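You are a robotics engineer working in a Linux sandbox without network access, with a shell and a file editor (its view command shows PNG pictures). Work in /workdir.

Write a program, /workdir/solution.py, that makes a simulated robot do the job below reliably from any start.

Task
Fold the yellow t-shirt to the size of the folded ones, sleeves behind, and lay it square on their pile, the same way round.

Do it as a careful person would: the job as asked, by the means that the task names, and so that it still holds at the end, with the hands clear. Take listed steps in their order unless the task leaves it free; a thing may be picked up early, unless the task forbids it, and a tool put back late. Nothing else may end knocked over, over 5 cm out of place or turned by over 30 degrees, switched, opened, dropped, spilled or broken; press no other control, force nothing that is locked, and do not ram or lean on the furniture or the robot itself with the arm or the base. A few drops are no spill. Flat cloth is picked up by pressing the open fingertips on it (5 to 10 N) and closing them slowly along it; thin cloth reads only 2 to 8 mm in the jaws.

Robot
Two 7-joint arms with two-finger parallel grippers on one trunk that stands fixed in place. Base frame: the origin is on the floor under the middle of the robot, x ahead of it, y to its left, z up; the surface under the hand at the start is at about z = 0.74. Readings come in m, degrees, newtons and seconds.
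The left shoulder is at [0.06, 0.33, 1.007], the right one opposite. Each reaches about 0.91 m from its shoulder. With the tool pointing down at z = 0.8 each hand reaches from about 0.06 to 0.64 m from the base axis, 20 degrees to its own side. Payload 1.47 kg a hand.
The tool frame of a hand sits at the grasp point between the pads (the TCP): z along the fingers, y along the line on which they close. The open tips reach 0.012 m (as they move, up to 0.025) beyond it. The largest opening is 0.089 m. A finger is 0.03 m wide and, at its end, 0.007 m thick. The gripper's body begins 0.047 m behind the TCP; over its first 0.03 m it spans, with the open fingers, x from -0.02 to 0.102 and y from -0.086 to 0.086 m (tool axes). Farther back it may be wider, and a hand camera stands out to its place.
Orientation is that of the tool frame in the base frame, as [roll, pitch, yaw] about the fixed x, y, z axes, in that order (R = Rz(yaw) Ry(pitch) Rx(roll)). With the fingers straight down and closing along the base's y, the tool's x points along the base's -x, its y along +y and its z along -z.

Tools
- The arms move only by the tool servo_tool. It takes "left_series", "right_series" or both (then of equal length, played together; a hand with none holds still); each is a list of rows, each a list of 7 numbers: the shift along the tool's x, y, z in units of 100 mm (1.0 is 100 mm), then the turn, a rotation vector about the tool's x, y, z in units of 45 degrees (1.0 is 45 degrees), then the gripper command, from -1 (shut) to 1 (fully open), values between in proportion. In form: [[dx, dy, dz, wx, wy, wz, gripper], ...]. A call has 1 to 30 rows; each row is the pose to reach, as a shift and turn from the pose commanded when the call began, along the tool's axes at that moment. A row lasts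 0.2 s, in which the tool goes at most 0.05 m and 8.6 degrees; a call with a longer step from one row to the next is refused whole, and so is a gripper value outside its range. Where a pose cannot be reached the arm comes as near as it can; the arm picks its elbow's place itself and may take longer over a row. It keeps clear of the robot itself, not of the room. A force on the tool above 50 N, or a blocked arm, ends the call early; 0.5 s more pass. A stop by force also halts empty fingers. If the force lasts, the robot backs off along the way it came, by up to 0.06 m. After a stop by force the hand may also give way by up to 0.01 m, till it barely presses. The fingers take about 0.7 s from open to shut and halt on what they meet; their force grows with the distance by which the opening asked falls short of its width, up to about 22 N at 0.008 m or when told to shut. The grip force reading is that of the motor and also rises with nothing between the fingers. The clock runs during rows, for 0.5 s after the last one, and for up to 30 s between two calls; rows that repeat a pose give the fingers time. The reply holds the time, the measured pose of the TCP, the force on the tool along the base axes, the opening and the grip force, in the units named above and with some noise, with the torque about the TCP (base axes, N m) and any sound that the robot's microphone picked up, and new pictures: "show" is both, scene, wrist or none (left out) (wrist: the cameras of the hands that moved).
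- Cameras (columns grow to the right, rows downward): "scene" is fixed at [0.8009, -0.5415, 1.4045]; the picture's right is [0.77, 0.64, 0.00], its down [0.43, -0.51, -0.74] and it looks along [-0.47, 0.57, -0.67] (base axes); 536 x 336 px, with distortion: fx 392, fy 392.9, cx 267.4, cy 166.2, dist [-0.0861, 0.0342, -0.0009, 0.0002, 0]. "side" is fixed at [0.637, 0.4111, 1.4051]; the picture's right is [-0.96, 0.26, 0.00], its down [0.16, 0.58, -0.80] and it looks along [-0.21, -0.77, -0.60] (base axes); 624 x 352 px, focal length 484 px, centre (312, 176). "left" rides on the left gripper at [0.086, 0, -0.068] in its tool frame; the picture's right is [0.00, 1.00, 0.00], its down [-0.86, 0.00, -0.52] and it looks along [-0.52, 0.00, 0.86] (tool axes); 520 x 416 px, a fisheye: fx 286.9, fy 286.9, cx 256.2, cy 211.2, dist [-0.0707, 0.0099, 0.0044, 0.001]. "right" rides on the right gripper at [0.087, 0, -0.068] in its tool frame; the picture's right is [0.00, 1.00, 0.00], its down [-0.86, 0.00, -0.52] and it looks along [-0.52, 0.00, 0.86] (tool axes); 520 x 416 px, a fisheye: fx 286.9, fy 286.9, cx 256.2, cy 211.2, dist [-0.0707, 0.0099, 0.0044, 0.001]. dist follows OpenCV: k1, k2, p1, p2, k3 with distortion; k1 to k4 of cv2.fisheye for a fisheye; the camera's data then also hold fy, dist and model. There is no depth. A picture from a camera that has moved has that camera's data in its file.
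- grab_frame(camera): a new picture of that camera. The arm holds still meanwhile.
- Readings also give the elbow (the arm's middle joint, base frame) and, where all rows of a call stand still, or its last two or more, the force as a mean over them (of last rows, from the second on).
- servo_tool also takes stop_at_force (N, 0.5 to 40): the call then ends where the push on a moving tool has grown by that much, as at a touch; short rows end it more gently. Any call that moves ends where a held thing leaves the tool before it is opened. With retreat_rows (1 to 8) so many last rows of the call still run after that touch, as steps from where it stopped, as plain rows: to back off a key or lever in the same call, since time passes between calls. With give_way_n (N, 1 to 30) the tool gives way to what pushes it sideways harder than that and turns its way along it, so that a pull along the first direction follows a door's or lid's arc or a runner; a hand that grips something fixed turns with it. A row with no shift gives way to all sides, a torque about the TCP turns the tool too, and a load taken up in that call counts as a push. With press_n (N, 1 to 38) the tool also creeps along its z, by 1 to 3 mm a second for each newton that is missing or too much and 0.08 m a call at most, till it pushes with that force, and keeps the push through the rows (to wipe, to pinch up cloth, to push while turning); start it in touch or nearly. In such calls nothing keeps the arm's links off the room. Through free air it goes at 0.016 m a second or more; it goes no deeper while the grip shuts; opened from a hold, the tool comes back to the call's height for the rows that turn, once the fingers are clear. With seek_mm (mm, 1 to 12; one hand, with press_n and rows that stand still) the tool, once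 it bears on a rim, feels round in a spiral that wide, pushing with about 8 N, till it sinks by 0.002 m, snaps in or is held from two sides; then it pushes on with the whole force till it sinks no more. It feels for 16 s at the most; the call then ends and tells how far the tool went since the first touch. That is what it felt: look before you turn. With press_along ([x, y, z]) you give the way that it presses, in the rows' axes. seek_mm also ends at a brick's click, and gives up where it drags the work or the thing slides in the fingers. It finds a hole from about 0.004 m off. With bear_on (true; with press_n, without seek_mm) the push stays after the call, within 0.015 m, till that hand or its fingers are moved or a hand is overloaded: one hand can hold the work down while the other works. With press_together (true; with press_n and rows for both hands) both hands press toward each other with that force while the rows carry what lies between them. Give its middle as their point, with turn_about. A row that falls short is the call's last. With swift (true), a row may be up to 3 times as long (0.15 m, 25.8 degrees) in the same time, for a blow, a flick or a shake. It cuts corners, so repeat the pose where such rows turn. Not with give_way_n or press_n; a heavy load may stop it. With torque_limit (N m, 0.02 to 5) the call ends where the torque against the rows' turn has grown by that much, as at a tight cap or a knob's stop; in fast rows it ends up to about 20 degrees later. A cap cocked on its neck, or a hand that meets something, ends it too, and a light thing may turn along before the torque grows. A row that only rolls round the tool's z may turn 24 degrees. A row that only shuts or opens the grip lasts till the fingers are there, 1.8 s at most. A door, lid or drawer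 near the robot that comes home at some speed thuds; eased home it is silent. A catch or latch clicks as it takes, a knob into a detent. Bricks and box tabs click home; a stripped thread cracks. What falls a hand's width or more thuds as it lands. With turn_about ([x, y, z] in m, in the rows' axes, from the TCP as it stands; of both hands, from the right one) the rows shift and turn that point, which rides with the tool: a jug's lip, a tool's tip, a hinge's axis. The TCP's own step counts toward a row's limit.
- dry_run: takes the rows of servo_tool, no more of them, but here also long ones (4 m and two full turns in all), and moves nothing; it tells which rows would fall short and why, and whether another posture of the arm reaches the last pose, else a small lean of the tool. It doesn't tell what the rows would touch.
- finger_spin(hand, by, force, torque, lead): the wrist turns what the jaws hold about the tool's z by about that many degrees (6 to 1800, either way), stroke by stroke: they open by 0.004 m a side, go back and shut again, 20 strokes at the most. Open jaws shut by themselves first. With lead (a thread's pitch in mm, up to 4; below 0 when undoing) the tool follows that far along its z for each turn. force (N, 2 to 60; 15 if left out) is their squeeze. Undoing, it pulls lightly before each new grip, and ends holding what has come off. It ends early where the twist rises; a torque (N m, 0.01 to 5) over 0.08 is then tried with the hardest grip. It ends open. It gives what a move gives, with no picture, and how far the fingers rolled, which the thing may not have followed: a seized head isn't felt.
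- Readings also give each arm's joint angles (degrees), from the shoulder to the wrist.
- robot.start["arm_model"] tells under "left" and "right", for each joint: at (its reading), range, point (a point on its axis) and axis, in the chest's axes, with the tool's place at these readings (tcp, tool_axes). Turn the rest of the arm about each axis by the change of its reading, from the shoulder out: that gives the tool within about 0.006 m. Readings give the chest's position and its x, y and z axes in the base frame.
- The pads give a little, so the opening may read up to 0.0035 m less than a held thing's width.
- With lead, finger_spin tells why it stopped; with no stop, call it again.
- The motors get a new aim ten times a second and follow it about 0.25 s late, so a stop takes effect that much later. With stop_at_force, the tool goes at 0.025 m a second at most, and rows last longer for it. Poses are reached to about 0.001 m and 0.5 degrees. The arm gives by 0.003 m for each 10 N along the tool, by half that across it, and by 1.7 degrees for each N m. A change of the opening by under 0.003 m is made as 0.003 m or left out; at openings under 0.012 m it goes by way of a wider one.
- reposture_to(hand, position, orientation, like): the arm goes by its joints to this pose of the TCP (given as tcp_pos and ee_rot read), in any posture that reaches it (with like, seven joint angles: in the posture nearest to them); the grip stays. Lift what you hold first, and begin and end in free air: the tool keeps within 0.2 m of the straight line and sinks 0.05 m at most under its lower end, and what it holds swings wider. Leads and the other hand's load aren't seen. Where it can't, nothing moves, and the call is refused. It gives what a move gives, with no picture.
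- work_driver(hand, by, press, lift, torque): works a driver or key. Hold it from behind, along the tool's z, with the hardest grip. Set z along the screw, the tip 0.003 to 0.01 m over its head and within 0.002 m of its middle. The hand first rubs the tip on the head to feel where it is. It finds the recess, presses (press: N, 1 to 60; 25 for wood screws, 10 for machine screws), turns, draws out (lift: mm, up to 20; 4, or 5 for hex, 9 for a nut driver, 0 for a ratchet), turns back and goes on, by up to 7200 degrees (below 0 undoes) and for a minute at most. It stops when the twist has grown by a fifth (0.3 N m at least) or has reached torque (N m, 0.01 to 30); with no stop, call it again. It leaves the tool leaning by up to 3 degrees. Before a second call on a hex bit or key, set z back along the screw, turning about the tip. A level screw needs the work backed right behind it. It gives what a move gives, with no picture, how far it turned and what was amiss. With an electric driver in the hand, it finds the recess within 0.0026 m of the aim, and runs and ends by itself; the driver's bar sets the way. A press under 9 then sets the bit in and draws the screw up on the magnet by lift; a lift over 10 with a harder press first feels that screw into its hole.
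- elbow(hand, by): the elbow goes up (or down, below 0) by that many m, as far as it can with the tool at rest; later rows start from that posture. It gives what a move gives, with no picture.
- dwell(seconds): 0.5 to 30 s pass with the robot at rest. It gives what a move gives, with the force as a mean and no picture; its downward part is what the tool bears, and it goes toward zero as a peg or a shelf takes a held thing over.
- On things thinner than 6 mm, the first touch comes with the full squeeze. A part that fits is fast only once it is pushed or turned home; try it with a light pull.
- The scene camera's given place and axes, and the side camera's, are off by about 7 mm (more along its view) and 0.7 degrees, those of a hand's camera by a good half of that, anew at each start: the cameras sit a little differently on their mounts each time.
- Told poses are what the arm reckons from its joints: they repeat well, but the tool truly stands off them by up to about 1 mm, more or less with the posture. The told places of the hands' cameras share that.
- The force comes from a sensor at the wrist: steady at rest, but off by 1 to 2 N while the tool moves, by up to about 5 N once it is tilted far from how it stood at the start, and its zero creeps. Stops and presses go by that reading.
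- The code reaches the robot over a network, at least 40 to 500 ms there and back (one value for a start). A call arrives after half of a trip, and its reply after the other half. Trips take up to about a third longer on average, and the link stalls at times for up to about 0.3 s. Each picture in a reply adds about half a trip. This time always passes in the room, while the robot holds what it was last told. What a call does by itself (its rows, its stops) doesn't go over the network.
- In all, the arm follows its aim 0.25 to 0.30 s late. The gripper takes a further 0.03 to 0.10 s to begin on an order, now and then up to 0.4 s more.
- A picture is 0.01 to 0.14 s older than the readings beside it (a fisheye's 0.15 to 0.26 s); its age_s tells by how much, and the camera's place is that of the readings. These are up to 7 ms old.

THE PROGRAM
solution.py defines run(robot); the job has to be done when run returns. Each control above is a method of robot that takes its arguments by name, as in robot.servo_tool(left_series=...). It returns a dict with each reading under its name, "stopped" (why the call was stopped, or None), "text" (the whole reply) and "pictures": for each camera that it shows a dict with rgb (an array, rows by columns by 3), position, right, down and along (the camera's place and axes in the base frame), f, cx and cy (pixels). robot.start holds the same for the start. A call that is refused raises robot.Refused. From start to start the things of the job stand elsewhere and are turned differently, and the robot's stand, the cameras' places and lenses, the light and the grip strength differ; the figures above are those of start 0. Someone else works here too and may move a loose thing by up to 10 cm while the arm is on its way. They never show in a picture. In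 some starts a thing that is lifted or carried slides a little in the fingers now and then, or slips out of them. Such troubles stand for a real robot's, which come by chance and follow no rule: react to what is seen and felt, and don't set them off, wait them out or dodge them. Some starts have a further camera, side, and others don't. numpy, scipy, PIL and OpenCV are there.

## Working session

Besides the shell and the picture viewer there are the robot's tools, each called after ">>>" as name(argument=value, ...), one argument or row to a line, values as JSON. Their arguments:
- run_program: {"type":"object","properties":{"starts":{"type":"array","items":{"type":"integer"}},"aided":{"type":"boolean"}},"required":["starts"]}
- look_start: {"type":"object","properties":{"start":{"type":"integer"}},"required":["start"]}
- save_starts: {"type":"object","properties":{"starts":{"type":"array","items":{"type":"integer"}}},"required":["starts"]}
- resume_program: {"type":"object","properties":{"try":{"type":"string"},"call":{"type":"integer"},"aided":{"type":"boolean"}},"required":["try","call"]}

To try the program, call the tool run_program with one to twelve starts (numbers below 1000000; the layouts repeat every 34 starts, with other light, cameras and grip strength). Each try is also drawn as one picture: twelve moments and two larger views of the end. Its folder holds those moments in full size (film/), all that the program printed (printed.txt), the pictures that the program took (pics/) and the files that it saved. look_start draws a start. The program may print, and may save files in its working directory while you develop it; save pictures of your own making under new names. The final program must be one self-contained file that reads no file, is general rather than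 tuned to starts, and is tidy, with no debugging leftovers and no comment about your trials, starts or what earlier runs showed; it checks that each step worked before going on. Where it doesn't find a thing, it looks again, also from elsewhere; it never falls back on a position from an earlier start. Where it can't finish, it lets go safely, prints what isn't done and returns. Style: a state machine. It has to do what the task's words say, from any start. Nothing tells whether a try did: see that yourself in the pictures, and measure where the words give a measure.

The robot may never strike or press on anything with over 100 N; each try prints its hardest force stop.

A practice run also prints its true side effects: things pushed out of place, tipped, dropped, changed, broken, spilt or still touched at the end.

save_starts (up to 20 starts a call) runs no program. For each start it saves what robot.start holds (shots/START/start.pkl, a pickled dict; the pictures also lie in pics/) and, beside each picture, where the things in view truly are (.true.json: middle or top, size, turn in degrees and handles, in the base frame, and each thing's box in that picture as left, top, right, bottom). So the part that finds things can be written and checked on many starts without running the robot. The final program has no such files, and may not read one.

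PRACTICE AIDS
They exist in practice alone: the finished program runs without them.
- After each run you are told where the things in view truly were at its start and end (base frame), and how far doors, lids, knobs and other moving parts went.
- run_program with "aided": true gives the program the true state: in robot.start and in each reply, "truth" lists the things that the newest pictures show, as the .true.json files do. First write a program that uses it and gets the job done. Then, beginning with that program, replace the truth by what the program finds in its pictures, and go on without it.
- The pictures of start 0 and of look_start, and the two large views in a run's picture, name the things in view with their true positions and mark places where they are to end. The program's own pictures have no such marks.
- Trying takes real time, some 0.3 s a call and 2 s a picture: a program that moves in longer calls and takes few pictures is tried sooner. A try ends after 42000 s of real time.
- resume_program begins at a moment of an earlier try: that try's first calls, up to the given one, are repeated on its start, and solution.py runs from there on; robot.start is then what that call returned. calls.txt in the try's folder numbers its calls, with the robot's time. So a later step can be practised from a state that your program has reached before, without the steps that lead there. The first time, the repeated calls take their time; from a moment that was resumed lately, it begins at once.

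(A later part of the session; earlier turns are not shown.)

```bash
cd /workdir; cat vision.py
```

```text
from core import *

# ---------------------------------------------------------------- seeing

TABLE = 0.74
GRIPPER_IN_PICTURE = np.array([[0, 416], [0, 325], [70, 300], [108, 232], [160, 232], [182, 300], [170, 348], [342, 348],
                               [330, 300], [352, 232], [404, 232], [442, 300], [520, 325], [520, 416]], np.int32)
HALF_SHIRT = np.array([[0.0, 0.156], [0.25, 0.156], [0.25, 0.19], [0.335, 0.235], [0.39, 0.135], [0.423, 0.057], [0.432, 0.046],
                       [0.428, 0.0]])
SHIRT = np.vstack([HALF_SHIRT, HALF_SHIRT[-2::-1] * [1, -1]])
SHIRT_LENGTH, HALF_BODY, ARMPIT = 0.432, 0.156, 0.25


def project(picture, points):
    """The columns and rows at which a hand's fisheye camera sees these points."""
    x, y, z = ((points - picture["position"]) @ picture[axis] for axis in ("right", "down", "along"))
    r = np.hypot(x, y) + 1e-9
    angle = np.arctan2(r, z)
    bent = angle * (1 + sum(k * angle ** (2 * i + 2) for i, k in enumerate(picture["dist"]))) / r
    return np.float32(picture["cx"] + picture["f"] * bent * x), np.float32(picture["cy"] + picture["fy"] * bent * y)


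def mount_error(picture):
    """How far a hand's camera sits off its told place (right, down), from where it sees the open fingertips."""
    sin, cos = np.sin(np.radians(CAMERA_TILT)), np.cos(np.radians(CAMERA_TILT))
    axes = np.array([[0.0, 1.0, 0.0], [-cos, 0.0, -sin], [-sin, 0.0, cos]])
    camera = {**picture, "position": CAMERA_AT, "right": axes[0], "down": axes[1], "along": axes[2]}
    edges = [((-15, 45.5, -10), (-15, 45.5, 12), (0, -1, 0)), ((-15, 45.5, 12), (15, 45.5, 12), (0, -1, 0)),
             ((15, 47, 12), (15, 51, 12), (1, 0, 0.6)), ((15, 53, 12), (15, 53, -2), (0, 1, 0))]
    rim, out = (np.vstack([part, part * [1, -1, 1]]) / 1000 for part in (
        np.vstack([np.linspace(a, b, 8) for a, b, _ in edges]), np.repeat([e[2] for e in edges], 8, axis=0)))
    shifts = np.mgrid[-0.008:0.008:41j, -0.008:0.008:41j].reshape(2, -1).T
    rim = rim - (shifts @ axes[:2])[:, None]
    light = np.log(picture["rgb"].mean(axis=2, dtype=np.float32) + 30)
    outside, inside = (cv2.remap(light, *project(camera, rim + s * 0.7 * out), cv2.INTER_LINEAR) for s in (1, -1))
    contrast = (outside - inside).mean(axis=1)
    return shifts[np.argmax(contrast)] if contrast.max() > 0.2 else np.zeros(2)


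def table_colour(picture):
    """The table's redness and blueness in a picture that it fills for the most part."""
    r, g, b = np.float32(picture["rgb"][20:230, 100:420]).reshape(-1, 3).T + 4
    warm = (r > 1.03 * g) & (g > b)
    return np.median(np.log(r / g)[warm]), np.median((b / g)[warm])


def along_outline(points, gap):
    """Points at even gaps along a closed outline."""
    ring = np.vstack([points, points[:1]])
    run = np.r_[0, np.cumsum(np.linalg.norm(np.diff(ring, axis=0), axis=1))]
    marks = np.arange(0, run[-1], gap)
    return np.stack([np.interp(marks, run, ring[:, k]) for k in (0, 1)], axis=1)


def disc(cells):
    return cv2.getStructuringElement(cv2.MORPH_ELLIPSE, (cells, cells))


class Frame:
    """An origin on the table with an axis `u` and, to its left, an axis `v`."""

    def __init__(self, origin, angle):
        self.origin, self.angle = np.array(origin, float), float(angle)
        self.u = direction(angle)
        self.v = normal(self.u)

    def place(self, uv):
        return self.origin + np.asarray(uv) @ np.array([self.u, self.v])

    def local(self, xy):
        return (np.asarray(xy) - self.origin) @ np.array([self.u, self.v]).T

    def outside(self, xy, size):
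        """How far these places lie outside a rectangle of that size round the origin."""
        return np.linalg.norm(np.maximum(np.abs(self.local(xy)) - size / 2, 0), axis=-1)


class View:
    """A picture laid flat on a level plane as a grid of cells, with colours taken against the table's."""

    def __init__(self, picture, z, centre, half=0.4, cell=0.002):
        self.low, self.cell, self.z = np.asarray(centre) - half, cell, z
        steps = np.arange(0, 2 * half, cell)
        self.xy = self.low + np.stack(np.meshgrid(steps, steps, indexing="ij"), axis=-1)
        pixels = project(picture, np.dstack([self.xy, np.full(self.xy.shape[:2], z)]))
        usable = cv2.circle(np.zeros(picture["rgb"].shape[:2], np.uint8), (int(picture["cx"]), int(picture["cy"])), 268, 1, -1)
        cv2.fillPoly(usable, [GRIPPER_IN_PICTURE], 0)
        self.seen = cv2.erode(cv2.remap(usable, *pixels, cv2.INTER_NEAREST), disc(5)) > 0
        self.rgb = cv2.remap(np.float32(picture["rgb"]), *pixels, cv2.INTER_LINEAR)
        r, g, b = np.moveaxis(cv2.GaussianBlur(self.rgb, (0, 0), 0.002 / cell) + 4, 2, 0)
        red, blue = picture["table colour"]
        for _ in range(2):
            self.red, self.blue = np.log(r / g) - red, b / g / blue
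            wood = self.seen & (np.abs(self.red) < 0.13) & (np.abs(self.blue - 1) < 0.2)
            if wood.sum() > 500:
                red, blue = red + np.median(self.red[wood]), blue * np.median(self.blue[wood])
        self.light = g / np.median(g[wood if wood.sum() > 500 else self.seen])
        self.print_colour = self.seen & (self.red > 0.28)

    def read(self, layer, xy):
        """The layer's values at these places."""
        cells = np.moveaxis((np.asarray(xy) - self.low) / self.cell, -1, 0)
        return map_coordinates(layer, cells, order=1, mode="nearest")

    def patches(self, colour, least):
        """The patches with at least so many square metres of that colour, each with the print on it, the biggest first."""
        mask = cv2.morphologyEx(np.uint8(colour | self.print_colour), cv2.MORPH_CLOSE, disc(3))
        count, labels = cv2.connectedComponents(cv2.morphologyEx(mask, cv2.MORPH_OPEN, disc(3)))
        areas = np.bincount(labels[colour], minlength=count + 1)[1:] * self.cell ** 2
        return (Patch(self, labels == 1 + k) for k in np.argsort(-areas) if areas[k] > least)

    def yellow(self):
        return self.seen & (self.blue < 0.78) & (np.abs(self.red) < 0.28) & (self.light > 0.3)

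    def shirt(self):
        sure = self.yellow()
        if sure.sum() * self.cell ** 2 < 0.006:
            return None
        level = 0.55 + 0.45 * np.median(self.blue[sure])
        return next(self.patches(self.seen & (self.blue < level) & (self.red > -0.2) & (self.light > 0.15), 0.006), None)

    def pile_top(self):
        tops = self.patches(self.seen & (self.red < -0.3) & (self.blue < 1.5) & (self.light > 0.25), 0.015)
        return next((top for top in tops if top.shows_print), None)

    def bare(self):
        """The cells that show the bare table."""
        return self.seen & (np.abs(self.red) < 0.13) & (np.abs(self.blue - 1) < 0.2) & (self.light > 0.4)


class Patch:
    """A piece of cloth as seen in a view."""

    def __init__(self, view, mask):
        ring = max(cv2.findContours(np.uint8(mask), cv2.RETR_EXTERNAL, cv2.CHAIN_APPROX_NONE)[0], key=cv2.contourArea)
        self.view, self.mask = view, cv2.drawContours(np.zeros(mask.shape, np.uint8), [ring], 0, 1, -1) > 0
        self.cells = view.xy[self.mask]
        self.centre, self.area = self.cells.mean(axis=0), len(self.cells) * view.cell ** 2
        self.outline = along_outline(view.low + ring[:, 0, ::-1] * view.cell, 0.002)
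        self.length = 2 * cv2.minEnclosingCircle(ring)[1] * view.cell
        inner, outer = (cv2.distanceTransform(np.uint8(m), cv2.DIST_L2, 5) for m in (self.mask, ~self.mask))
        self.depth_map = (inner - outer) * view.cell
        self.print_cells = view.xy[self.mask & view.print_colour]
        self.shows_print = len(self.print_cells) * view.cell ** 2 > 2e-4
        self.cut_off = (cv2.dilate(np.uint8(self.mask), disc(5)) > view.seen).sum() * view.cell > 0.06

    def depth(self, xy):
        """How far these places lie inside the outline."""
        return self.view.read(self.depth_map, xy)

    def near(self, xy, radius):
        return self.cells[np.linalg.norm(self.cells - xy, axis=1) < radius]

    def still_there(self, picture, xy):
        """Whether a new picture shows the cloth round that place as this one does."""
        view = View(picture, self.view.z, xy, 0.2)
        depth, near = self.depth(view.xy), np.linalg.norm(view.xy - xy, axis=2) < 0.06
        changed = (view.bare() & (depth > 0.01)) | (view.yellow() & (depth < -0.01))
        return np.sum(changed & near) <= 0.2 * np.sum((view.bare() | view.yellow()) & near)

    def corners(self):
        """The outline's jutting corners, each as its tip, the way into the cloth and its angle."""
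        kernel = np.float32(disc(2 * round(0.035 / self.view.cell) + 1))
        angles = 360 * self.view.read(cv2.filter2D(np.float32(self.mask), -1, kernel / kernel.sum()), self.outline)
        corners = []
        for angle, tip in sorted(zip(angles, self.outline), key=lambda c: c[0]):
            if angle < 145 and all(np.linalg.norm(tip - c[0]) > 0.05 for c in corners):
                corners.append((tip, unit(self.near(tip, 0.05).mean(axis=0) - tip), angle))
        return corners

    def box(self, frame):
        """The lowest and the highest (u, v) of the cloth in that frame."""
        points = frame.local(self.outline)
        return points.min(axis=0), points.max(axis=0)


def fit_flat_shirt(cloth, edge):
    """The frame (hem's middle, towards the collar) in which the outline of the flat shirt's body best fits the cloth,
    and how much of that outline it then matches. The sleeves may lie as they like, and so may what hangs over the table's edge."""
    rim = along_outline(SHIRT, 0.008)
    rim = rim[(rim[:, 0] < ARMPIT - 0.02) | (np.abs(rim[:, 1]) < 0.13)]
    middle = np.array([0.215, 0.0])

    def frame(p):
        return Frame(p[:2] - direction(p[2]) * middle[0], p[2])

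    def misfit(p, soft):
        places = frame(p).place(rim)
        gaps = cloth.depth(places) - np.clip(p[3], -0.002, 0.006)
        gaps = np.where(gaps < 0, np.minimum(0, gaps + np.clip(edge - places[:, 0], 0, 0.04)), gaps)
        return np.mean(gaps ** 2 / (gaps ** 2 + soft ** 2))

    starts = sorted((np.r_[cloth.centre, a, 0.0] for a in range(-180, 180, 10)), key=lambda p: misfit(p, 0.03))
    fits = []
    for p in starts[:4]:
        for soft in (0.025, 0.008):
            simplex = np.vstack([p, p + np.diag([0.01, 0.01, 4.0, 0.002])])
            p = minimize(misfit, p, args=(soft,), method="Nelder-Mead",
                         options={"initial_simplex": simplex, "xatol": 0.05, "fatol": 1e-4}).x
        fits.append((misfit(p, 0.012), frame(p)))
    error, best = min(fits, key=lambda fit: fit[0])
    return best, 1 - error


def stitching(cloth):
    """For each point of the outline, how clearly a line of stitches runs along inside it; plain cloth gives about 1."""
    view, smooth = cloth.view, gaussian_filter1d(cloth.outline, 5, axis=0, mode="wrap")
    along = np.roll(smooth, -1, axis=0) - np.roll(smooth, 1, axis=0)
    inward = along[:, ::-1] * [-1, 1] / (np.linalg.norm(along, axis=1, keepdims=True) + 1e-9)
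    inward *= np.sign(cloth.depth(smooth + 0.01 * inward).mean())
    places = smooth[:, None] + np.arange(0, 0.06, 0.001)[:, None] * inward[:, None]
    shade = gaussian_filter1d(view.read(np.log(view.rgb @ [1, 1, 2] + 8), places), 3, axis=0, mode="wrap")
    groove = np.minimum(shade[:, :-6], shade[:, 6:]) - shade[:, 3:-3]
    return groove[:, :27].max(axis=1) / max(np.percentile(groove[:, 27:].max(axis=1), 40), 0.004)


def find_hem(cloth):
    """The longest straight, stitched stretch of the outline, as its frame (middle, into the cloth) and its length;
    no frame if there is none longer than a cuff."""
    outline, stitched = cloth.outline, np.clip(stitching(cloth) / 2 - 0.7, 0, 1)
    bends = cv2.approxPolyDP(np.float32(outline), 0.005, True)[:, 0]
    best = (0.0, None, 0.0)
    for i, j in itertools.permutations([np.linalg.norm(outline - bend, axis=1).argmin() for bend in bends], 2):
        stretch = np.arange(i, j if j > i else j + len(outline)) % len(outline)
        length, frame = np.linalg.norm(outline[j] - outline[i]), Frame((outline[i] + outline[j]) / 2, heading(outline[j] - outline[i]) + 90)
        if 0.15 < length < 0.335 and stitched[stretch].mean() > 0.35 and np.ptp(frame.local(outline[stretch])[:, 0]) < 0.012 + 0.03 * length:
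            if cloth.depth(frame.place([[0.025, 0]]))[0] < 0:
                frame = Frame(frame.origin, frame.angle + 180)
            best = max(best, (length * (0.1 + stitched[stretch].mean()), frame, length), key=lambda found: found[0])
    return best[1:]


def find_sleeves(cloth, hem, held):
    """The corners that jut out farthest to the right and to the left of the upper body, seen from the hem;
    places that were last held count for less. None if there are no two such corners."""
    corners = [corner for corner in cloth.corners() if hem.local(corner[0])[0] > 0.11]

    def jut(side, tip):
        return side * hem.local(tip)[1] - 0.04 * any(np.linalg.norm(tip - place) < 0.05 for place in held)

    sleeves = [max(corners, key=lambda corner: jut(side, corner[0])) for side in (-1, 1) if corners]
    return sleeves if sleeves and hem.v @ (sleeves[1][0] - sleeves[0][0]) > 0.22 else None


def fit_folded(patch):
    """The frame (middle, towards the collar) and the length and width of a folded shirt that shows its print."""
    towards = heading(patch.centre - patch.print_cells.mean(axis=0))
    frame = Frame(patch.centre, towards)
    for _ in range(3):
        points, (low, high) = frame.local(patch.outline), patch.box(frame)
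        sides = points[np.abs(points[:, 0] - (low[0] + high[0]) / 2) < 0.3 * (high[0] - low[0])]
        slope = np.mean([np.polyfit(*sides[s * sides[:, 1] > 0].T, 1)[0] for s in (1, -1)])
        frame = Frame(patch.centre, frame.angle + np.degrees(np.arctan(slope)))
    low, high = patch.box(frame)
    return Frame(frame.place((low + high) / 2), frame.angle), high - low


def find_on_table(pictures):
    """The shirt's middle and the pile's in pictures of the whole table, each None if it is not in view."""
    shirts = [View(picture, TABLE, (0.6, 0.0), 0.8, 0.004).shirt() for picture in pictures]
    tops = [View(picture, TABLE + 0.05, (0.6, 0.0), 0.8, 0.004).pile_top() for picture in pictures]
    return [max(filter(None, patches), key=lambda patch: patch.area).centre if any(patches) else None for patches in (shirts, tops)]


class Table:
    """The table's near edge and the room between the things on it, the shirt and the pile aside."""

    def __init__(self, pictures, pile, pile_size):
        views = [View(picture, TABLE, (0.6, 0.0), 0.8, 0.004) for picture in pictures]
        self.view, x, y = views[0], views[0].xy[:, 0, 0], views[0].xy[0, :, 1]
        free = np.any([view.bare() for view in views], axis=0)
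        for shirt in filter(None, (view.shirt() for view in views)):
            free |= shirt.depth_map > -0.02
        ahead = np.abs(y + 0.1) < 0.25
        seen = np.any([view.seen for view in views], axis=0)
        self.edge = x[(free[:, ahead].sum(axis=1) <= 0.5 * seen[:, ahead].sum(axis=1)) & (x < 0.5)].max()
        free[x < self.edge + 0.015] = True
        free |= pile.outside(self.view.xy, pile_size) < 0.09
        free = cv2.morphologyEx(np.uint8(free), cv2.MORPH_CLOSE, disc(3))
        self.room_map = cv2.distanceTransform(free, cv2.DIST_L2, 5) * self.view.cell

    def room(self, xy):
        """How far the worst of these places is from anything that stands on the table."""
        return float(self.view.read(self.room_map, xy).min())
```

```bash
cd /workdir; sed -n 1,380p job.py
```

```text
from vision import *
from dev import print

P = dict(press=4.5, shares=(.1, .22, .36, .52, .68, .84, 1), side_bias=(0.0135, 0.0095), side_drop=0.014, relax=0.008,
         hem_depth=0.032, hem_inset=0.022, carry_depth=0.03, carry_tilt=6, corner={-1: (0.0, 8), 1: (0.0, 8)}, least_far=0.02, redo=False)

# ---------------------------------------------------------------- handling cloth

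HOVER, HANG = 0.10, 0.44
GIVE = 0.0003
ONE_LAYER = 0.001


def hand_outline(pose):
    """Points round the hand in that pose, from the fingers' knuckles up to the wrist, with the camera."""
    fingers = [(x, pose.width / 2 + out, z) for x in (-0.018, 0.0, 0.018) for out, z in ((0.025, -0.008), (0.042, -0.035))]
    points = np.array(fingers + [(0.115, 0.025, -0.06), (0.05, 0.07, -0.06), (-0.03, 0.07, -0.06), (-0.04, 0.04, -0.2)])
    return pose.p + np.vstack([points, points * [1, -1, 1]]) @ pose.R.T


class Trouble(Exception):
    """A step did not work."""


class OutOfReach(Trouble):
    """The arms cannot make a move, and have not begun it."""


class Unfinished(Exception):
    """The job cannot be finished."""


class Grip:
    """A pinch: the fingertips come down at `inner` and `outer` and meet at that share of the way between them.
    With a tilt, the inner finger stays higher, on top of the cloth."""

    def __init__(self, inner, outer, meet=0.0, tilt=0.0, z=TABLE, drawback=0.0):
        self.inner, self.outer, self.tilt, self.z, self.drawback = inner, outer, tilt, z, drawback
        self.spot = inner + meet * (outer - inner)
        self.inward, self.width = unit(inner - outer), float(np.linalg.norm(inner - outer))

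    def poses(self, hand, splay=(0.0, 0.0)):
        """The open hand on the cloth, either way round and as upright as the arm's range allows, each with its drawback."""
        found = []
        for side in (90, -90):
            yaw = own_yaw(hand, self.spot, heading(self.inward) + side)
            along = direction(yaw)
            leans = [(abs(rock - along @ splay) + 2 * max(0, abs(rock) - 16) + max(2 * tilt, -6 * tilt), rock, tilt)
                     for rock in range(-40, 21, 2) for tilt in range(-12, 13, 2)]
            for cost, rock, tilt in sorted(leans):
                pose = self.shut(Pose((0, 0, 0), yaw, along * rock + self.inward * (self.tilt + tilt)), 0)
                if in_range(hand, pose):
                    found.append((cost + self.drawback + twist(hand, pose.p, yaw), pose))
                    break
        return found

    def shut(self, pose, share):
        """The hand when it has shut by that share."""
        tip = at(self.inner + share * (self.spot - self.inner), self.z)
        return fingers_at(tip, pose.yaw, pose.lean, self.width * (1 - share), np.sign(pose.R[:2, 1] @ self.inward))


def flat_grip(spot, across, z=TABLE):
    """Both fingers come down on the cloth and meet at that spot."""
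    return Grip(spot + 0.025 * across, spot - 0.025 * across, meet=0.5, z=z)


def corner_grip(tip, inward, angle):
    """Across a corner, where it is about as wide as the open fingers."""
    return flat_grip(tip + inward * np.clip(0.029 / np.tan(np.radians(angle / 2)), 0.014, 0.03), normal(inward))


def edge_grip(cloth, place, inward, depth, width, **details):
    """Over the cloth's edge where the line through `place` along `inward` meets it."""
    frame = Frame(place, heading(inward))
    line = np.arange(-0.08, 0.08, 0.001)
    inside = cloth.depth(frame.place(np.stack(np.meshgrid(line, np.linspace(-0.012, 0.012, 7)), axis=-1))) > 0
    if not inside.any():
        raise Trouble("there is no cloth where its edge should be")
    edges = line[np.argmax(inside[inside.any(axis=1)], axis=1)]
    inner = np.median(edges) + depth
    return Grip(frame.place([inner, 0]), frame.place([max(min(inner - width, edges.min() - 0.008), inner - OPEN), 0]), **details)


def end_grips(cloth, frame, side, inset, depth, turns, **details):
    """Grips over the cloth's end that lies against `u`, so far in from its corner on that side: straight, or turned towards the side."""
    points = frame.local(cloth.cells) * [1, side]
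    points = points[(points[:, 0] < 0.07) & (points[:, 1] > 0.04)]
    if not len(points):
        raise Trouble("a corner of the shirt is not there")
    corner = points[np.argmax(points[:, 1] - points[:, 0])]
    edge = points[np.abs(points[:, 0] - corner[0] - 0.015) < 0.006, 1].max(initial=corner[1])
    place = frame.place([corner[0] + 0.015, side * (edge - inset)])
    return [edge_grip(cloth, place, direction(frame.angle - side * turn), depth, depth + 0.018, drawback=0.5 * abs(turn), **details) for turn in turns]


def leaving(hand, pose, way, width):
    """The way on which a hand opens and draws off the cloth, along `way` and then up."""
    if pose is None:
        return [None]
    tip = pose.tip + at(way * width / 2, -0.013 * abs(pose.R[2, 0]))
    steps = ((0.0, 0.0), (0.012, 0.005), (0.025, 0.035), (0.025, HOVER))
    return [reaching(hand, tip + at(way * shift, rise), pose.yaw, pose.lean, width) for shift, rise in steps]


class Hands(Arms):
    """Looks, pinches and lets go with the hands."""

    def __init__(self, robot):
        super().__init__(robot)
        self.mount = {hand: mount_error(robot.start["pictures"][hand]) for hand in HANDS}
        self.table_colour = {}

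    def go(self, ways, *args, **options):
        if not self.move(ways, *args, **options):
            raise Trouble(self.reply["stopped"] or "a hand did not arrive")

    def travel(self, poses, **options):
        """Empty hands go quickly to these poses; a hand without one goes out of the way."""
        ways = {h: poses.get(h) or parked(h) for h in HANDS if h in poses or np.linalg.norm(self.pose[h].p - PARK[h]) > 0.05}
        if ways:
            self.go(ways, 0.12, 20, swift=True, **options)

    def unwind(self, hands):
        for hand in hands:
            try:
                self.reposture(hand, parked(hand))
            except self.robot.Refused:
                self.move({hand: parked(hand)})

    def picture(self, hand):
        """The picture that came with the last move, with the camera's place put right."""
        picture = {key: np.array(value) for key, value in self.reply["pictures"][hand].items()}
        picture["position"] = picture["position"] + self.mount[hand] @ [picture["right"], picture["down"]]
        picture["table colour"] = self.table_colour.setdefault(hand, table_colour(picture))
        return picture

    def look(self, eyes, tilt):
        """Pictures from the hands' cameras at these places, looking down and a little towards the robot."""
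        self.travel({h: camera_pose(h, eye, 180, tilt) for h, eye in eyes.items()}, hold=2, show="wrist")
        pictures = [self.picture(h) for h in eyes]
        self.unwind(filter(self.wound_up, HANDS))
        return pictures

    def look_at(self, hand, place, height, aside=0.0):
        """A picture from that height over a place, which shows clear of the fingers."""
        eye = np.array([max(place[0], 0.42), place[1] + aside, place[2] + height])
        while True:
            tilt = 19 + np.degrees(np.arctan2(eye[0] - place[0], eye[2] - place[2]))
            if stretch(hand, camera_pose(hand, eye, 180, tilt)) < ARM_RANGE[1]:
                return self.look({hand: eye}, tilt)[0]
            eye = eye + 0.01 * unit(SHOULDER[hand] - eye)

    def can(self, pinches, ways):
        """Whether the hands can come down for these pinches and then follow these ways, an idle hand out of the way."""
        return not self.blocked({h: [pinches[h][1].moved([0, 0, HOVER]), pinches[h][1]] + ways[h] if h in pinches else [parked(h)] for h in HANDS})

    def feel(self, hand, pose):
        """The height at which the fingertips touch something, from above that pose down to the table."""
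        self.travel({hand: pose.moved([0, 0, HOVER])})
        self.move({hand: pose.moved([0, 0, TABLE - pose.tip[2]])}, stop_at_force=4.0)
        return self.pose[hand].tip[2]

    def pinch(self, pinches, cloth):
        """Presses the open fingertips on the cloth and shuts them along it. A pinch is a grip and the hand's pose for it."""
        poses = {h: pose for h, (_, pose) in pinches.items()}
        print("pinch", {h: (g.spot.round(3).tolist(), round(heading(g.inward)), round(q.yaw), round(q.lean @ direction(q.yaw)), round(q.lean @ g.inward)) for h, (g, q) in pinches.items()})
        self.travel({h: pose.moved([0, 0, HOVER]) for h, pose in poses.items()}, hold=1, show="wrist")
        if not all(cloth.still_there(self.picture(h), grip.spot) for h, (grip, _) in pinches.items()):
            raise Trouble("the shirt has been moved")
        free = {h: self.force(h)[2] for h in poses}
        self.go({h: pose.moved([0, 0, 0.014]) for h, pose in poses.items()}, stop_at_force=10.0)
        self.go(poses, 0.0075, show="wrist")
        sink = dict.fromkeys(poses, 0.0)
        for _ in range(5):
            push = {h: self.force(h)[2] - free[h] for h in poses}
            for h in poses:
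                sink[h] += 0.002 if push[h] < 1.5 else GIVE * (np.clip(push[h], P["press"], 1.6 * P["press"]) - push[h])
            if min(push.values()) >= 1.5:
                break
            self.go({h: pose.moved([0, 0, -sink[h]]) for h, pose in poses.items()})
        else:
            raise Trouble("the fingers do not feel the table")
        self.go({h: [grip.shut(pose, share).moved([0, 0, -sink[h]]) for share in P["shares"]] for h, (grip, pose) in pinches.items()}, show="wrist")
        self.expect_hold(pinches, "the pinch caught no cloth")

    def holding(self):
        return [h for h in HANDS if self.pose[h].width < 0.005 and self.width(h) > ONE_LAYER]

    def expect_hold(self, hands, complaint="the shirt slipped from the fingers"):
        if set(hands) - set(self.holding()):
            raise Trouble(complaint)

    def let_go(self, away, width):
        """Opens the hands and draws them off the cloth, each along its direction."""
        if not self.move({h: leaving(h, self.pose[h], way, width) for h, way in away.items()}):
            self.clear()

    def clear(self):
        """Opens the hands wherever they are and lifts them clear of the cloth."""
        for hand in HANDS:
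            if self.pose[hand].p[2] < TABLE + 0.2 or self.pose[hand].width < 0.005:
                pose = self.pose[hand].but(width=max(self.pose[hand].width, 0.04))
                raised = reaching(hand, at(pose.tip, max(pose.tip[2], TABLE + 0.2)), pose.yaw, pose.lean, pose.width)
                self.move({hand: [pose.moved([0, 0, 0.004]), raised or pose.moved([0, 0, 0.05])]})


# ---------------------------------------------------------------- the job

class Job:
    """Each state looks, does one step of the job and names the state that comes next."""

    def __init__(self, robot):
        self.hands = Hands(robot)
        self.table = self.pile = self.pile_size = self.pile_height = None
        self.cloth = self.shirt_at = self.hem = self.body = None
        self.sleeves = self.front_up = self.resume = None
        self.lays, self.holds = [None], []

    # -- looking

    def look_round(self):
        """Pictures of the whole table, from four places."""
        return [picture for y in (0.32, 0.15)
                for picture in self.hands.look({"left": at((0.5, y), TABLE + 0.55), "right": at((0.5, -y), TABLE + 0.55)}, 10)]

    def find_shirt(self, height=0.5, z=TABLE + 0.004):
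        """Looks at the shirt from above, again and from elsewhere until the whole of it is in view."""
        for aside in (0.0, 0.0, 0.05, -0.05):
            hand = "left" if self.shirt_at[1] > 0 else "right"
            self.cloth = View(self.hands.look_at(hand, at(self.shirt_at, z), height, aside), z, self.shirt_at).shirt()
            if self.cloth and not self.cloth.cut_off:
                self.shirt_at = self.cloth.centre
                return self.cloth
            height += 0.06
            self.shirt_at = self.cloth.centre if self.cloth else find_on_table(self.look_round())[0]
            if self.shirt_at is None:
                break
        raise Unfinished("the yellow shirt is not in view")

    def find_pile(self, near):
        """Measures the top of the pile from two sides, looking round for it if it is not wholly in view.
        The print on it gives its height; its rounded edges hide a little of its size."""
        def tops(z):
            return [View(picture, z, near, 0.3).pile_top() for picture in pictures]

        levels = TABLE + np.array([0.04, 0.08])
        for _ in range(3):
            if near is not None:
                pictures = [self.hands.look_at("left", at(near, TABLE), 0.48, aside) for aside in (0.09, -0.09)]
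                seen = [tops(z) for z in levels]
                if all(top and not top.cut_off for pair in seen for top in pair):
                    break
            near = find_on_table(self.look_round())[1]
        else:
            raise Unfinished("the pile is not in view")
        gaps = [np.subtract(*(top.print_cells[:, 1].mean() for top in pair)) for pair in seen]
        self.pile_height = np.polyfit(gaps, levels, 1)[1]
        frames, sizes = zip(*map(fit_folded, tops(self.pile_height)))
        self.pile = Frame(np.mean([f.origin for f in frames], axis=0), heading(sum(f.u for f in frames)))
        self.pile_size = np.mean(sizes, axis=0) + [0.013, 0.009]
        print("pile", self.pile.origin.round(4), round(self.pile.angle, 1), self.pile_size.round(4), round(self.pile_height, 4))

    # -- choosing places and grips

    def place_for(self, outline, angles, nearest, drawback):
        """The frame in which cloth of that outline has room on the table, no nearer to the robot than that, with the least drawback.
        Turned towards the robot, it is drawn nearer as far as the hands need to reach the corners at its origin."""
        rim, rated = np.vstack([along_outline(outline * [1, share], 0.02) for share in (1, 0.4)]), []
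        for angle, y in itertools.product(angles, np.arange(-0.5, 0.3, 0.01)):
            frame = Frame((nearest - Frame((0, 0), angle).place(rim)[:, 0].min(), y), angle)
            arms = [frame.place([0.03, -SIDE[h] * 0.075]) - SHOULDER[h][:2] for h in HANDS]
            beyond_reach = max(np.linalg.norm(arm) - 0.73 - 0.055 * (unit(arm) @ frame.v) ** 2 for arm in arms)
            drawn = max(0.0, 1.15 * beyond_reach) if frame.u[0] < -0.8 else 0.0
            frame = Frame(frame.origin - [drawn, 0], angle)
            room = min(self.table.room(frame.place(rim)), self.pile.outside(frame.place(rim), self.pile_size).min() + 0.012)
            overhang = max(0.0, self.table.edge + 0.015 - nearest + drawn)
            rated.append((100 * max(0.0, 0.1 - room) ** 2 + 50 * max(0.0, 0.055 - room) + 100 * overhang ** 2 + drawback(frame), frame))
        return min(rated, key=lambda r: r[0])[1]

    def place_to_spread(self, width):
        """Where the shirt can be laid down from two holds that far apart."""
        side = width / 2 + 0.025
        outline = np.array([[0, side], [0.1, side], [0.3, 0.15], [0.45, 0.13], [0.45, -0.13], [0.3, -0.15], [0.1, -side], [0, -side]])
        return self.place_for(outline, [0], max(self.table.edge + 0.045, 0.29), lambda frame: abs(frame.origin[1]))

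    def place_to_draw_out(self, hand):
        """Where the shirt can be drawn out to its full length from one hold."""
        def drawback(frame):
            end = frame.place([0.5, 0])
            return abs(frame.place([0.25, 0])[1]) + max(0.0, end[0] - 0.65) + 3 * max(0.0, np.linalg.norm(end - SHOULDER[hand][:2]) - 0.72)

        outline = np.array([[0, 0.07], [0.5, 0.09], [0.5, -0.09], [0, -0.07]])
        return self.place_for(outline, -SIDE[hand] * np.arange(0, 90, 15), max(self.table.edge + 0.045, 0.33), drawback)

    def place_to_turn(self):
        """Where the hem can be laid down so that either hand reaches either of its corners."""
        outline = np.array([[-0.02, 0.16], [0.36, 0.17], [0.36, -0.17], [-0.02, -0.16]])
        return self.place_for(outline, range(-105, -84, 5), max(self.table.edge + 0.03, 0.31),
                              lambda frame: abs(frame.origin[1]) + 0.004 * abs(frame.angle + 90 - 100 * frame.origin[1]))

    def place_to_fold(self):
        """Where the shirt can lie flat with its collar towards the robot, with room for a hand beside each corner of the hem."""
        outline = np.vstack([[[0.0, 0.185], [0.05, 0.185], [0.1, HALF_BODY]], SHIRT[1:-1], [[0.1, -HALF_BODY], [0.05, -0.185], [0.0, -0.185]]])
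        return self.place_for(outline, range(165, 205, 5), max(self.table.edge + 0.02, 0.28),
                              lambda frame: abs(frame.place([0.15, 0])[1]) + 0.005 * abs(frame.angle - 180))

    def meets_pile(self, pose):
        points = hand_outline(pose)
        return np.any((points[:, 2] < self.pile_height + 0.012) & (self.pile.outside(points[:, :2], self.pile_size) < 0.008))

    def can(self, pinches, ways):
        """Whether the hands can make these pinches and then follow these ways, clear of the pile."""
        return all(pose and not self.meets_pile(pose) for way in ways.values() for pose in way) and self.hands.can(pinches, ways)

    def pinches(self, hand, grips, splay=(0.0, 0.0)):
        """The ways for that hand to take one of these grips, each with its drawback; things close by count as one."""
        return [(drawback + 4000 * max(0.0, 0.04 - self.table.room(hand_outline(pose)[:, :2])), grip, pose)
                for grip in grips for drawback, pose in grip.poses(hand, splay) if not self.meets_pile(pose)]

    def singles(self, grips):
        """The ways for one hand to take one of these grips, each with its drawback."""
        return [(drawback + 100 * np.linalg.norm(pose.p - SHOULDER[h]), {h: (grip, pose)})
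                for h in HANDS for drawback, grip, pose in self.pinches(h, grips)]

    def pairs(self, grips, splay=0.0):
        """The ways for both hands to take their grips together, each with its drawback; the wrists lean apart by `splay`."""
        line = unit(grips["left"][0].spot - grips["right"][0].spot)
        for pair in itertools.product(*(self.pinches(h, grips[h], -SIDE[h] * splay * line) for h in HANDS)):
            cameras_between = sum(SIDE[h] * direction(pose.yaw) @ line > 0.5 for h, (_, _, pose) in zip(HANDS, pair))
            yield sum(way[0] for way in pair) + 40 * cameras_between ** 2, {h: way[1:] for h, way in zip(HANDS, pair)}

    # -- moving the cloth

    def take_up(self, pinches):
        """Pinches the shirt in order to lift it; what is known of the way it was laid then no longer holds."""
        self.hands.pinch(pinches, self.cloth)
        self.lays.append(None)
        self.front_up, self.holds = None, []

    def hang_and_lay(self, name, grips, across, place_for, travels, drag=0.0):
        """Takes the shirt up with both hands, draws it taut and lays it down so that it trails along `u` from the origin of the frame
        that `place_for` gives for its width. `across` gives for each hand the way towards the other one in the cloth."""
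        hands, front_up = self.hands, self.front_up
        span = grips["left"][0].spot - grips["right"][0].spot
        gap = max(0.2, np.linalg.norm(span) - 0.02)
        wide = max(gap + 0.04, 0.3)
        place = place_for(wide)
        line = place.v if place.u[0] > -0.8 else -place.v
        turns_over = (normal(self.cloth.centre - grips["left"][0].spot) @ span) * (place.v @ line) < 0

        def hold(yaws, u, height, gap):
            return {h: reaching(h, at(place.place([u, 0]) + SIDE[h] * line * gap / 2, TABLE + height), yaws[h]) for h in HANDS}

        def laying(yaws, travel, gap):
            slope = [(share * travel, share * (travel - drag) + 0.01) for share in (0.8, 0.4)]
            return [hold(yaws, u, height, gap) for u, height in ((travel, HANG), *slope, (0.015, 0.025), (0.0, 0.012))]

        options = []
        for drawback, pinches in self.pairs(grips):
            yaws = {h: pose.yaw + wrap(heading(-SIDE[h] * line) - heading(across[h])) for h, (_, pose) in pinches.items()}
            drawback += sum(twist(h, place.origin + SIDE[h] * line * 0.15, yaws[h]) for h in HANDS)
            options += [(drawback + 300 * (travels[0] - travel), travel, pinches, yaws) for travel in travels]
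        for _, travel, pinches, yaws in sorted(options, key=lambda option: option[0])[:30]:
            raised = {h: reaching(h, at(grip.spot, TABLE + 0.2), pose.yaw, pose.lean) for h, (grip, pose) in pinches.items()}
            ways = joined(raised, hold(yaws, travel, HANG, gap), *laying(yaws, travel, wide))
            if self.can(pinches, {h: way + leaving(h, way[-1], -place.u, 0.03)[2:] for h, way in ways.items()}):
                break
        else:
            raise OutOfReach("the arms cannot take the shirt up by these corners")
        print("lay", name, place.origin.round(3), place.angle, travel, {h: round(yaws[h]) for h in HANDS})
        self.take_up(pinches)
        self.shirt_at = place.place([0.2, 0])
        hands.go(joined(raised, hold(yaws, travel, HANG, gap)))
        wider = (hold(yaws, travel, HANG, g) for g in np.arange(gap + 0.02, 0.56, 0.02))
        wider = list(itertools.takewhile(lambda station: all(station.values()), wider))
        if wider:
            hands.move(joined(*wider), 0.021, stop_at_force=2.0, show="both")
        hands.expect_hold(HANDS)
        gap = np.linalg.norm(hands.pose["left"].tip - hands.pose["right"].tip) - P["relax"]
```

```bash
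cd /workdir; sed -n 380,730p job.py
```

```text
        gap = np.linalg.norm(hands.pose["left"].tip - hands.pose["right"].tip) - P["relax"]
        print("taut", name, round(gap + P["relax"], 3))
        place = place_for(gap)
        self.shirt_at = place.place([0.2, 0])
        hands.go(joined(*laying(yaws, travel, gap)), 0.04)
        self.lays[-1], self.holds = name, [hands.pose[h].tip[:2] for h in HANDS]
        self.front_up = None if name == "corners" else front_up != turns_over
        hands.let_go({h: SIDE[h] * line if pinches[h][0].inward @ across[h] > 0.8 else -place.u for h in HANDS}, 0.03)

    def lay_by_corners(self, name, corners, travels):
        """Lays the shirt down towards the robot from two jutting corners, the left hand's first."""
        self.hang_and_lay(name, {h: [corner_grip(*corner)] for h, corner in zip(HANDS, corners)},
                          {h: corner[1] for h, corner in zip(HANDS, corners)}, self.place_to_spread, travels, drag=0.05)

    def lay_from_hem(self, name, side, place, travels):
        """Lays the shirt down from the corners of its hem, the left hand on that side of it."""
        grips = {h: end_grips(self.cloth, self.hem, side * SIDE[h], 0.012, 0.026, (0, 25, 50), tilt=4) for h in HANDS}
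        self.hang_and_lay(name, grips, {h: -side * SIDE[h] * self.hem.v for h in HANDS},
                          lambda _: Frame(place.place([0.015, 0]), place.angle), travels)

    def left_side(self):
        """The side of the shirt for the left hand, and whether it ends face down that way; it does not where that would cross the arms."""
        side = 1 if self.front_up else -1
        return (side, True) if side * self.hem.v[1] > -0.3 else (-side, False)

    def arc(self, hand, grip, pose, crease, drop, lean):
        """The way of a pinch in an arc over a crease (a frame on it, with `u` the way of the fold).
        It ends low, mirrored and leaning back towards the crease."""
        way, radius = crease.u, max(0.02, -crease.local(grip.spot)[0])
        turn = 2 * wrap(crease.angle - heading(grip.inward))
        poses = []
        for angle in np.linspace(0, np.pi, 9)[1:]:
            share = (1 - np.cos(angle)) / 2
            height = drop * angle / np.pi + 0.75 * radius * abs(np.sin(angle)) ** 0.8
            tilt = pose.lean - way * share * (pose.lean @ way + lean)
            poses.append(reaching(hand, at(grip.spot + way * 2 * radius * share, TABLE + height), pose.yaw + turn * share, tilt))
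        return poses

    def fold(self, choices, crease, drop):
        """Folds over the crease with the best of these choices of pinches that the arms can follow; each comes with its drawback."""
        hands = self.hands
        for (_, pinches), lean in itertools.product(sorted(choices, key=lambda choice: choice[0])[:30], (22, 0)):
            arcs = {h: self.arc(h, grip, pose, crease, drop, lean) for h, (grip, pose) in pinches.items()}
            if self.can(pinches, {h: arc + leaving(h, arc[-1], crease.u, 0.025)[2:] for h, arc in arcs.items()}):
                break
        else:
            raise OutOfReach("the arms cannot make this fold")
        print("fold", lean, "".join(h[0] for h in pinches), *(self.body.local(g.spot).round(2)[0] for g, _ in pinches.values()))
        self.take_up(pinches)
        hands.go(arcs, 0.04)
        hands.let_go(dict.fromkeys(pinches, crease.u), 0.025)

    def put_on_pile(self, choices, fold, length):
        """Lifts the packet by its fold, lets it down beyond the pile's collar end and draws it back over the pile.
        Where the hands do not reach that far, they swing it out."""
        hands, pile, top = self.hands, self.pile, self.pile_height
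        end, beyond = 0.016 - self.pile_size[0] / 2, self.pile_size[0] / 2 + 0.035

        def hold(u, height):
            offsets = {h: -fold.local(grip.spot)[1] for h, (grip, _) in pinches.items()}
            return {h: reaching(h, at(pile.place([u, offsets[h]]), top + height), pose.yaw + wrap(pile.angle - fold.angle - 180),
                                lean * pile.u - 150 * offsets[h] * pile.v) for h, (_, pose) in pinches.items()}

        def swung(back, height):
            return {h: reaching(h, at(pose.tip[:2] - pile.u * back, top + height), pose.yaw, pose.lean * (1 - 2.6 * back))
                    for h, pose in hold(far, length).items()}

        for (_, pinches), lean in itertools.product(sorted(choices, key=lambda choice: choice[0])[:6], (25, 5)):
            far = next((u for u in np.arange(beyond, P["least_far"], -0.005) if all(hold(u, length).values())), None)
            if far is None:
                continue
            lift = [{h: reaching(h, at(grip.spot + grip.inward * u, z), pose.yaw, pose.lean) for h, (grip, pose) in pinches.items()}
                    for u, z in ((0.005, TABLE + 0.04), (0.05, TABLE + 0.13), (0.1, top + length + 0.02))] + [hold(far, length)]
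            swing = far < beyond - 0.045
            if swing:
                strokes = [(0.07, length), (0.14, length), (0.07, length), (0.0, length - 0.01), (0.005, 0.12), (0.03, 0.055)]
                down = [swung(*stroke) for stroke in strokes]
            else:
                down = [hold(far, length - 0.03), hold((far + end) / 2, length / 2 - 0.015)]
            back = [hold(end + 0.025, 0.035), hold(end, 0.024)]
            if self.can(pinches, {h: way + leaving(h, way[-1], -pile.u, 0.04)[2:] for h, way in joined(*lift, *down, *back).items()}):
                break
        else:
            raise OutOfReach("the arms cannot carry the packet to the pile")
        print("carry", "".join(h[0] for h in pinches), round(far, 3), swing, lean)
        self.take_up(pinches)
        hands.go(joined(*lift), 0.035, hold=2, show="both")
        hands.expect_hold(pinches)
        self.shirt_at = pile.origin
        if "trials" in P:
            P["trials"](self, list(pinches), swung, length, lift[-1])
        hands.go(joined(*down, *back), [0.145 if swing else 0.03] * len(down) + [0.03] * len(back), 25, swift=True, show="both")
        hands.let_go(dict.fromkeys(pinches, -pile.u), 0.04)

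    def drawing_out(self, hand):
        """The way on which one hand lays the hanging shirt down at its full length."""
        place = self.place_to_draw_out(hand)
        for travel in (0.54, 0.48, 0.42, 0.36, 0.3):
            tips = [at(place.place([u, 0]), TABLE + height) for u, height in ((travel, 0.52), (travel / 2, 0.24), (0.0, 0.015))]
            way = [reaching(hand, tip, middle_yaw(hand, tip)) for tip in tips]
            if all(way):
                break
        return way

    def best_to_draw_out(self, choices):
        """The best of these choices of one pinch from which the shirt can be drawn out."""
        ways = {h: self.drawing_out(h) for h in HANDS}
        for _, pinches in sorted(choices, key=lambda choice: choice[0])[:20]:
            if self.can(pinches, {h: [self.raised(h, pose), *ways[h]] for h, (_, pose) in pinches.items()}):
                return pinches
        raise OutOfReach("the arms cannot take the shirt up")

    def lift_and_draw_out(self, pinches):
        self.take_up(pinches)
        self.hands.go({h: self.raised(h, pose) for h, (_, pose) in pinches.items()})
        self.lower()

    @staticmethod
    def raised(hand, pose):
        return reaching(hand, pose.tip + [0, 0, 0.4], pose.yaw)

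    def lower(self):
        """Lays down, drawn out lengthwise, whatever still hangs from a hand, and clears the hands."""
        hands = self.hands
        held = [h for h in hands.holding() if hands.pose[h].p[2] > TABLE + 0.12]
        if len(held) == 1:
            hand, other = held[0], HANDS[held[0] == "left"]
            way = self.drawing_out(hand)
            if hands.move({other: parked(other).but(width=hands.pose[other].width)}) and hands.move({hand: way}):
                self.lays[-1], self.holds = "one corner", [way[-1].tip[:2]]
                self.shirt_at = way[1].tip[:2]
        elif held:
            hands.move({h: reaching(h, at(hands.pose[h].tip, TABLE + 0.1), hands.pose[h].yaw) or hands.pose[h] for h in held})
        hands.clear()

    # -- states

    def survey(self):
        """Finds the table, the shirt and the pile."""
        self.hands.unwind(HANDS)
        pictures = self.look_round()
        self.shirt_at, pile_at = find_on_table(pictures)
        if self.shirt_at is None:
            raise Trouble("the yellow shirt is not in view")
        self.find_pile(pile_at)
        self.table = Table(pictures, self.pile, self.pile_size)
        print("edge", self.table.edge)
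        return "assess"

    def assess(self):
        """Tells from the way the shirt lies what it needs next. The more often a lay has been tried, the less is asked of it."""
        cloth, last, hem_lays = self.find_shirt(), self.lays[-1], self.lays.count("hem")
        if np.mean(self.pile.outside(cloth.cells, self.pile_size) == 0) > 0.3:
            return "take_off"
        self.body, fit = fit_flat_shirt(cloth, self.table.edge)
        if fit > 0.8 or self.front_up is None:
            self.front_up = cloth.shows_print
        self.hem, length = find_hem(cloth)
        print("assess fit", round(fit, 2), self.body.origin.round(3), round(self.body.angle), "print", cloth.shows_print, self.front_up, "len", round(length, 3), "hem", self.hem and (self.hem.origin.round(3), round(self.hem.angle)), "area", round(cloth.area, 4))
        if fit > max(0.8, 0.92 - 0.04 * hem_lays) and not self.front_up and self.body.u[0] < -0.85:
            return "fold_side"
        if not self.hem and last in ("turn", "hem"):
            across = normal(self.holds[0] - self.holds[1])
            self.hem = Frame(np.mean(self.holds, axis=0), heading(across * np.sign(across @ (cloth.centre - self.holds[0]))))
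        if not self.hem or cloth.area < 0.07 and last != "turn":
            return "draw_out" if last and cloth.area < 0.06 and cloth.length < 0.42 else "spread"
        self.sleeves = find_sleeves(cloth, self.hem, self.holds)
        partly_hidden = length < 0.275 - 0.03 * self.lays.count("sleeves") and last != "turn"
        if self.sleeves and (partly_hidden or last == "hem" and hem_lays % 2 == 0):
            return "lay_by_sleeves"
        return "lay_by_hem"

    def overhang(self, tip):
        """How far a place lies from the last hold, or from the line through the last two."""
        if len(self.holds) == 2:
            return abs(normal(unit(self.holds[0] - self.holds[1])) @ (tip - self.holds[0]))
        return np.linalg.norm(tip - (self.holds[0] if self.holds else self.cloth.centre))

    def spread(self):
        """Opens a heap out by two corners that lie far apart, if possible with the one that hung lowest."""
        def worth(pair):
            return np.linalg.norm(pair[0][0] - pair[1][0]) + 2 * bool(self.holds) * max(self.overhang(tip) for tip, _, _ in pair)

        for pair in sorted(itertools.combinations(self.cloth.corners(), 2), key=worth, reverse=True)[:4]:
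            try:
                self.lay_by_corners("corners", sorted(pair, key=lambda corner: -corner[0][1]), (0.47, 0.42, 0.37))
                return "assess"
            except OutOfReach:
                continue
        return "draw_out"

    def draw_out(self):
        """Lets a tight heap fall open from one corner, if possible the one that hung lowest, and lays it down at its full length."""
        choices = [(drawback - 300 * self.overhang(corner[0]), pinches)
                   for corner in self.cloth.corners() for drawback, pinches in self.singles([corner_grip(*corner)])]
        self.lift_and_draw_out(self.best_to_draw_out(choices))
        return "assess"

    def take_off(self):
        """Lifts the shirt off the pile and lays it on the table, to begin afresh."""
        cloth, pile = self.find_shirt(0.4, self.pile_height + 0.012), self.pile
        inside = np.minimum(cloth.depth(cloth.cells), (self.pile_size / 2 - np.abs(pile.local(cloth.cells))).min(axis=1))
        spots = cloth.cells[inside >= min(0.035, inside.max())]
        spot = spots[np.argmax(pile.local(spots).sum(axis=1))]
        grips = [flat_grip(spot, across, self.pile_height + 0.02) for across in (pile.u, pile.v)]
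        (hand, (grip, pose)), = self.best_to_draw_out(self.singles(grips)).items()
        grip.z = self.hands.feel(hand, pose)
        self.lays = [None]
        self.lift_and_draw_out({hand: (grip, grip.shut(pose, 0))})
        return "assess"

    def lay_by_sleeves(self):
        """Hangs the shirt by its sleeves, which unrolls its hem."""
        self.lay_by_corners("sleeves", self.sleeves[::-self.left_side()[0]], (0.4, 0.36))
        return "assess"

    def turn(self):
        """Lays the shirt down sideways from its hem, so that the hands can change corners."""
        self.lay_from_hem("turn", self.left_side()[0], self.place_to_turn(), (0.3, 0.25, 0.2, 0.15))
        return "assess"

    def lay_by_hem(self):
        """Hangs the shirt by its hem and lays it on its front, collar towards the robot."""
        side, face_down = self.left_side()
        if not face_down:
            return "turn"
        self.lay_from_hem("hem", side, self.place_to_fold(), (0.435, 0.41))
        return "assess"

    def flap(self, side, start, end):
        """The grips on what sticks out beyond the pile's width on that side and stretch of the body; none if nothing does."""
        body, half = self.body, self.pile_size[1] / 2
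        points = body.local(self.cloth.outline) * [1, side]
        points = points[(start < points[:, 0]) & (points[:, 0] < end)]
        out = points[:, 1].max(initial=0)
        if out < half + 0.016:
            return []
        stations = points[points[:, 1] > max(half, out - 0.025), 0]
        first, shifts = (stations.min() + 0.022 + P["corner"][side][0], (0.0, 0.025, 0.05)) if start < 0 else (np.median(stations), (0.0,))
        print("flap", side, round(first, 3), round(out, 3))
        return [edge_grip(self.cloth, body.place([first + shift, side * out]), -side * body.v, 0.022, 0.036, tilt=3, drawback=400 * shift)
                for shift in shifts]

    def collar_end(self):
        """How far the shirt reaches along its body; what hangs over the table's edge is not seen at its full length."""
        seen = self.cloth.box(self.body)[1][0]
        return seen if self.body.place([SHIRT_LENGTH, 0])[0] > self.table.edge else max(seen, SHIRT_LENGTH + 0.005)

    def fold_side(self):
        """Folds a side with its sleeve over onto the back, to the pile's width."""
        body, half = self.body, self.pile_size[1] / 2
        low, high = self.find_shirt().box(body)
        print("strip", low.round(3), high.round(3))
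        if abs(low[0] + self.pile_size[0] - SHIRT_LENGTH) < 0.03:
            return "carry"
        if not (abs(low[0]) < 0.04 and low[1] < 0.03 - half and high[1] > half - 0.03 and abs(self.collar_end() - SHIRT_LENGTH) < 0.035):
            return "assess"
        for side in (-1, 1):
            flaps = [self.flap(side, *stretch) for stretch in ((-0.04, 0.025), (ARMPIT - 0.02, SHIRT_LENGTH), (0.025, ARMPIT - 0.02))]
            if any(flaps):
                break
        else:
            return "fold_hem"
        hem_end, collar_end = (body.place([u, side * (half - inset)]) for u, inset in zip((0, SHIRT_LENGTH), P["side_bias"]))
        for grips, slant in zip(flaps, (P["corner"][side][1] if flaps[1] else 0, 0, 0)):
            try:
                self.fold(self.singles(grips), Frame(hem_end, heading(collar_end - hem_end) - side * (90 - slant)), P["side_drop"])
                return "fold_side"
            except OutOfReach:
                continue
        raise OutOfReach("the arms cannot fold this side")

    def fold_hem(self):
        """Folds the hem up to the collar, to the pile's length."""
        body = self.body
        line = self.collar_end() - self.pile_size[0] + 0.006
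        grips = {h: end_grips(self.cloth, body, -SIDE[h], P["hem_inset"], P["hem_depth"], (0, 15, 30), tilt=4) for h in HANDS}
        low, high = self.cloth.box(body)
        hem = np.mean([body.local(grips[h][0].spot) for h in HANDS], axis=0)
        shoulders = np.array([2 * line - hem[0], (low[1] + high[1]) / 2])
        self.fold(self.pairs(grips, 10), Frame(body.place((hem + shoulders) / 2), body.angle + heading(shoulders - hem)), 0.022)
        self.shirt_at = body.place([line + self.pile_size[0] / 2, 0])
        return "carry"

    def carry(self):
        """Takes the packet by its fold and lays it on the pile, which brings its front up."""
        self.find_pile(self.pile.origin)
        low, high = self.find_shirt(0.35, TABLE + 0.012).box(self.body)
        size = np.array([self.collar_end(), high[1]]) - low
        print("packet", size.round(3), low.round(3), high.round(3))
        if np.abs(size - self.pile_size).max() > 0.04:
            return "draw_out"
        fold, depth = Frame(self.body.place([low[0], (low[1] + high[1]) / 2]), self.body.angle), P["carry_depth"]
        try:
            if P.get("one_hand"):
                raise OutOfReach()
            corners = {h: end_grips(self.cloth, fold, -SIDE[h], 0.022, depth, [0], tilt=P["carry_tilt"]) for h in HANDS}
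            self.put_on_pile(self.pairs(corners, 10), fold, size[0])
        except OutOfReach:
            middle = edge_grip(self.cloth, fold.origin, fold.u, depth, depth + 0.018, tilt=P["carry_tilt"])
            self.put_on_pile([(drawback, {"left": (grip, pose)}) for drawback, grip, pose in self.pinches("left", [middle])], fold, size[0])
        return "check"

    def check(self):
        """Measures the shirt against the pile."""
        cloth = self.find_shirt(0.33, self.pile_height + 0.012)
        low, high = cloth.box(self.pile)
        print("result", (low + self.pile_size / 2).round(3), (high - self.pile_size / 2).round(3), cloth.shows_print and (round(wrap(fit_folded(cloth)[0].angle - self.pile.angle), 1), fit_folded(cloth)[1].round(3)))
        self.hands.travel({}, show="both")
        return "take_off" if P.pop("redo", False) else None

    def recover(self):
        """Lays down what the hands still hold, parks them and goes back to where the job can be taken up again."""
        self.lower()
        self.hands.unwind(HANDS)
        return self.resume


TRIES = {"survey": 3, "assess": 25, "spread": 12, "draw_out": 8, "take_off": 5, "lay_by_sleeves": 8, "turn": 10, "lay_by_hem": 20,
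         "fold_side": 30, "fold_hem": 6, "carry": 6, "check": 4, "recover": 12}
OUT_OF_REACH = {"lay_by_sleeves": "lay_by_hem", "turn": "spread", "lay_by_hem": "spread", "fold_side": "draw_out",
                "fold_hem": "draw_out", "carry": "draw_out", "draw_out": "assess", "take_off": "draw_out"}
AFTER_TROUBLE = {"survey": "survey", "fold_side": "fold_side", "fold_hem": "fold_side", "carry": "carry", "check": "check"}


def run(robot):
    job, state, visits = Job(robot), "survey", dict.fromkeys(TRIES, 0)
    try:
        while state:
            visits[state] += 1
            if visits[state] > TRIES[state]:
                raise Unfinished(f"the step {state} did not work")
            print("STATE", state)
            try:
                state = getattr(job, state)()
            except OutOfReach as trouble:
                print(f"TROUBLE {state}: {trouble}")
                state = OUT_OF_REACH[state]
            except (Trouble, robot.Refused) as trouble:
                print(f"TROUBLE {state}: {trouble}")
                state, job.resume = "recover", AFTER_TROUBLE.get(state, "assess")
    except Unfinished as reason:
        job.recover()
        print(f"The shirt is not folded on the pile: {reason}.")
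```

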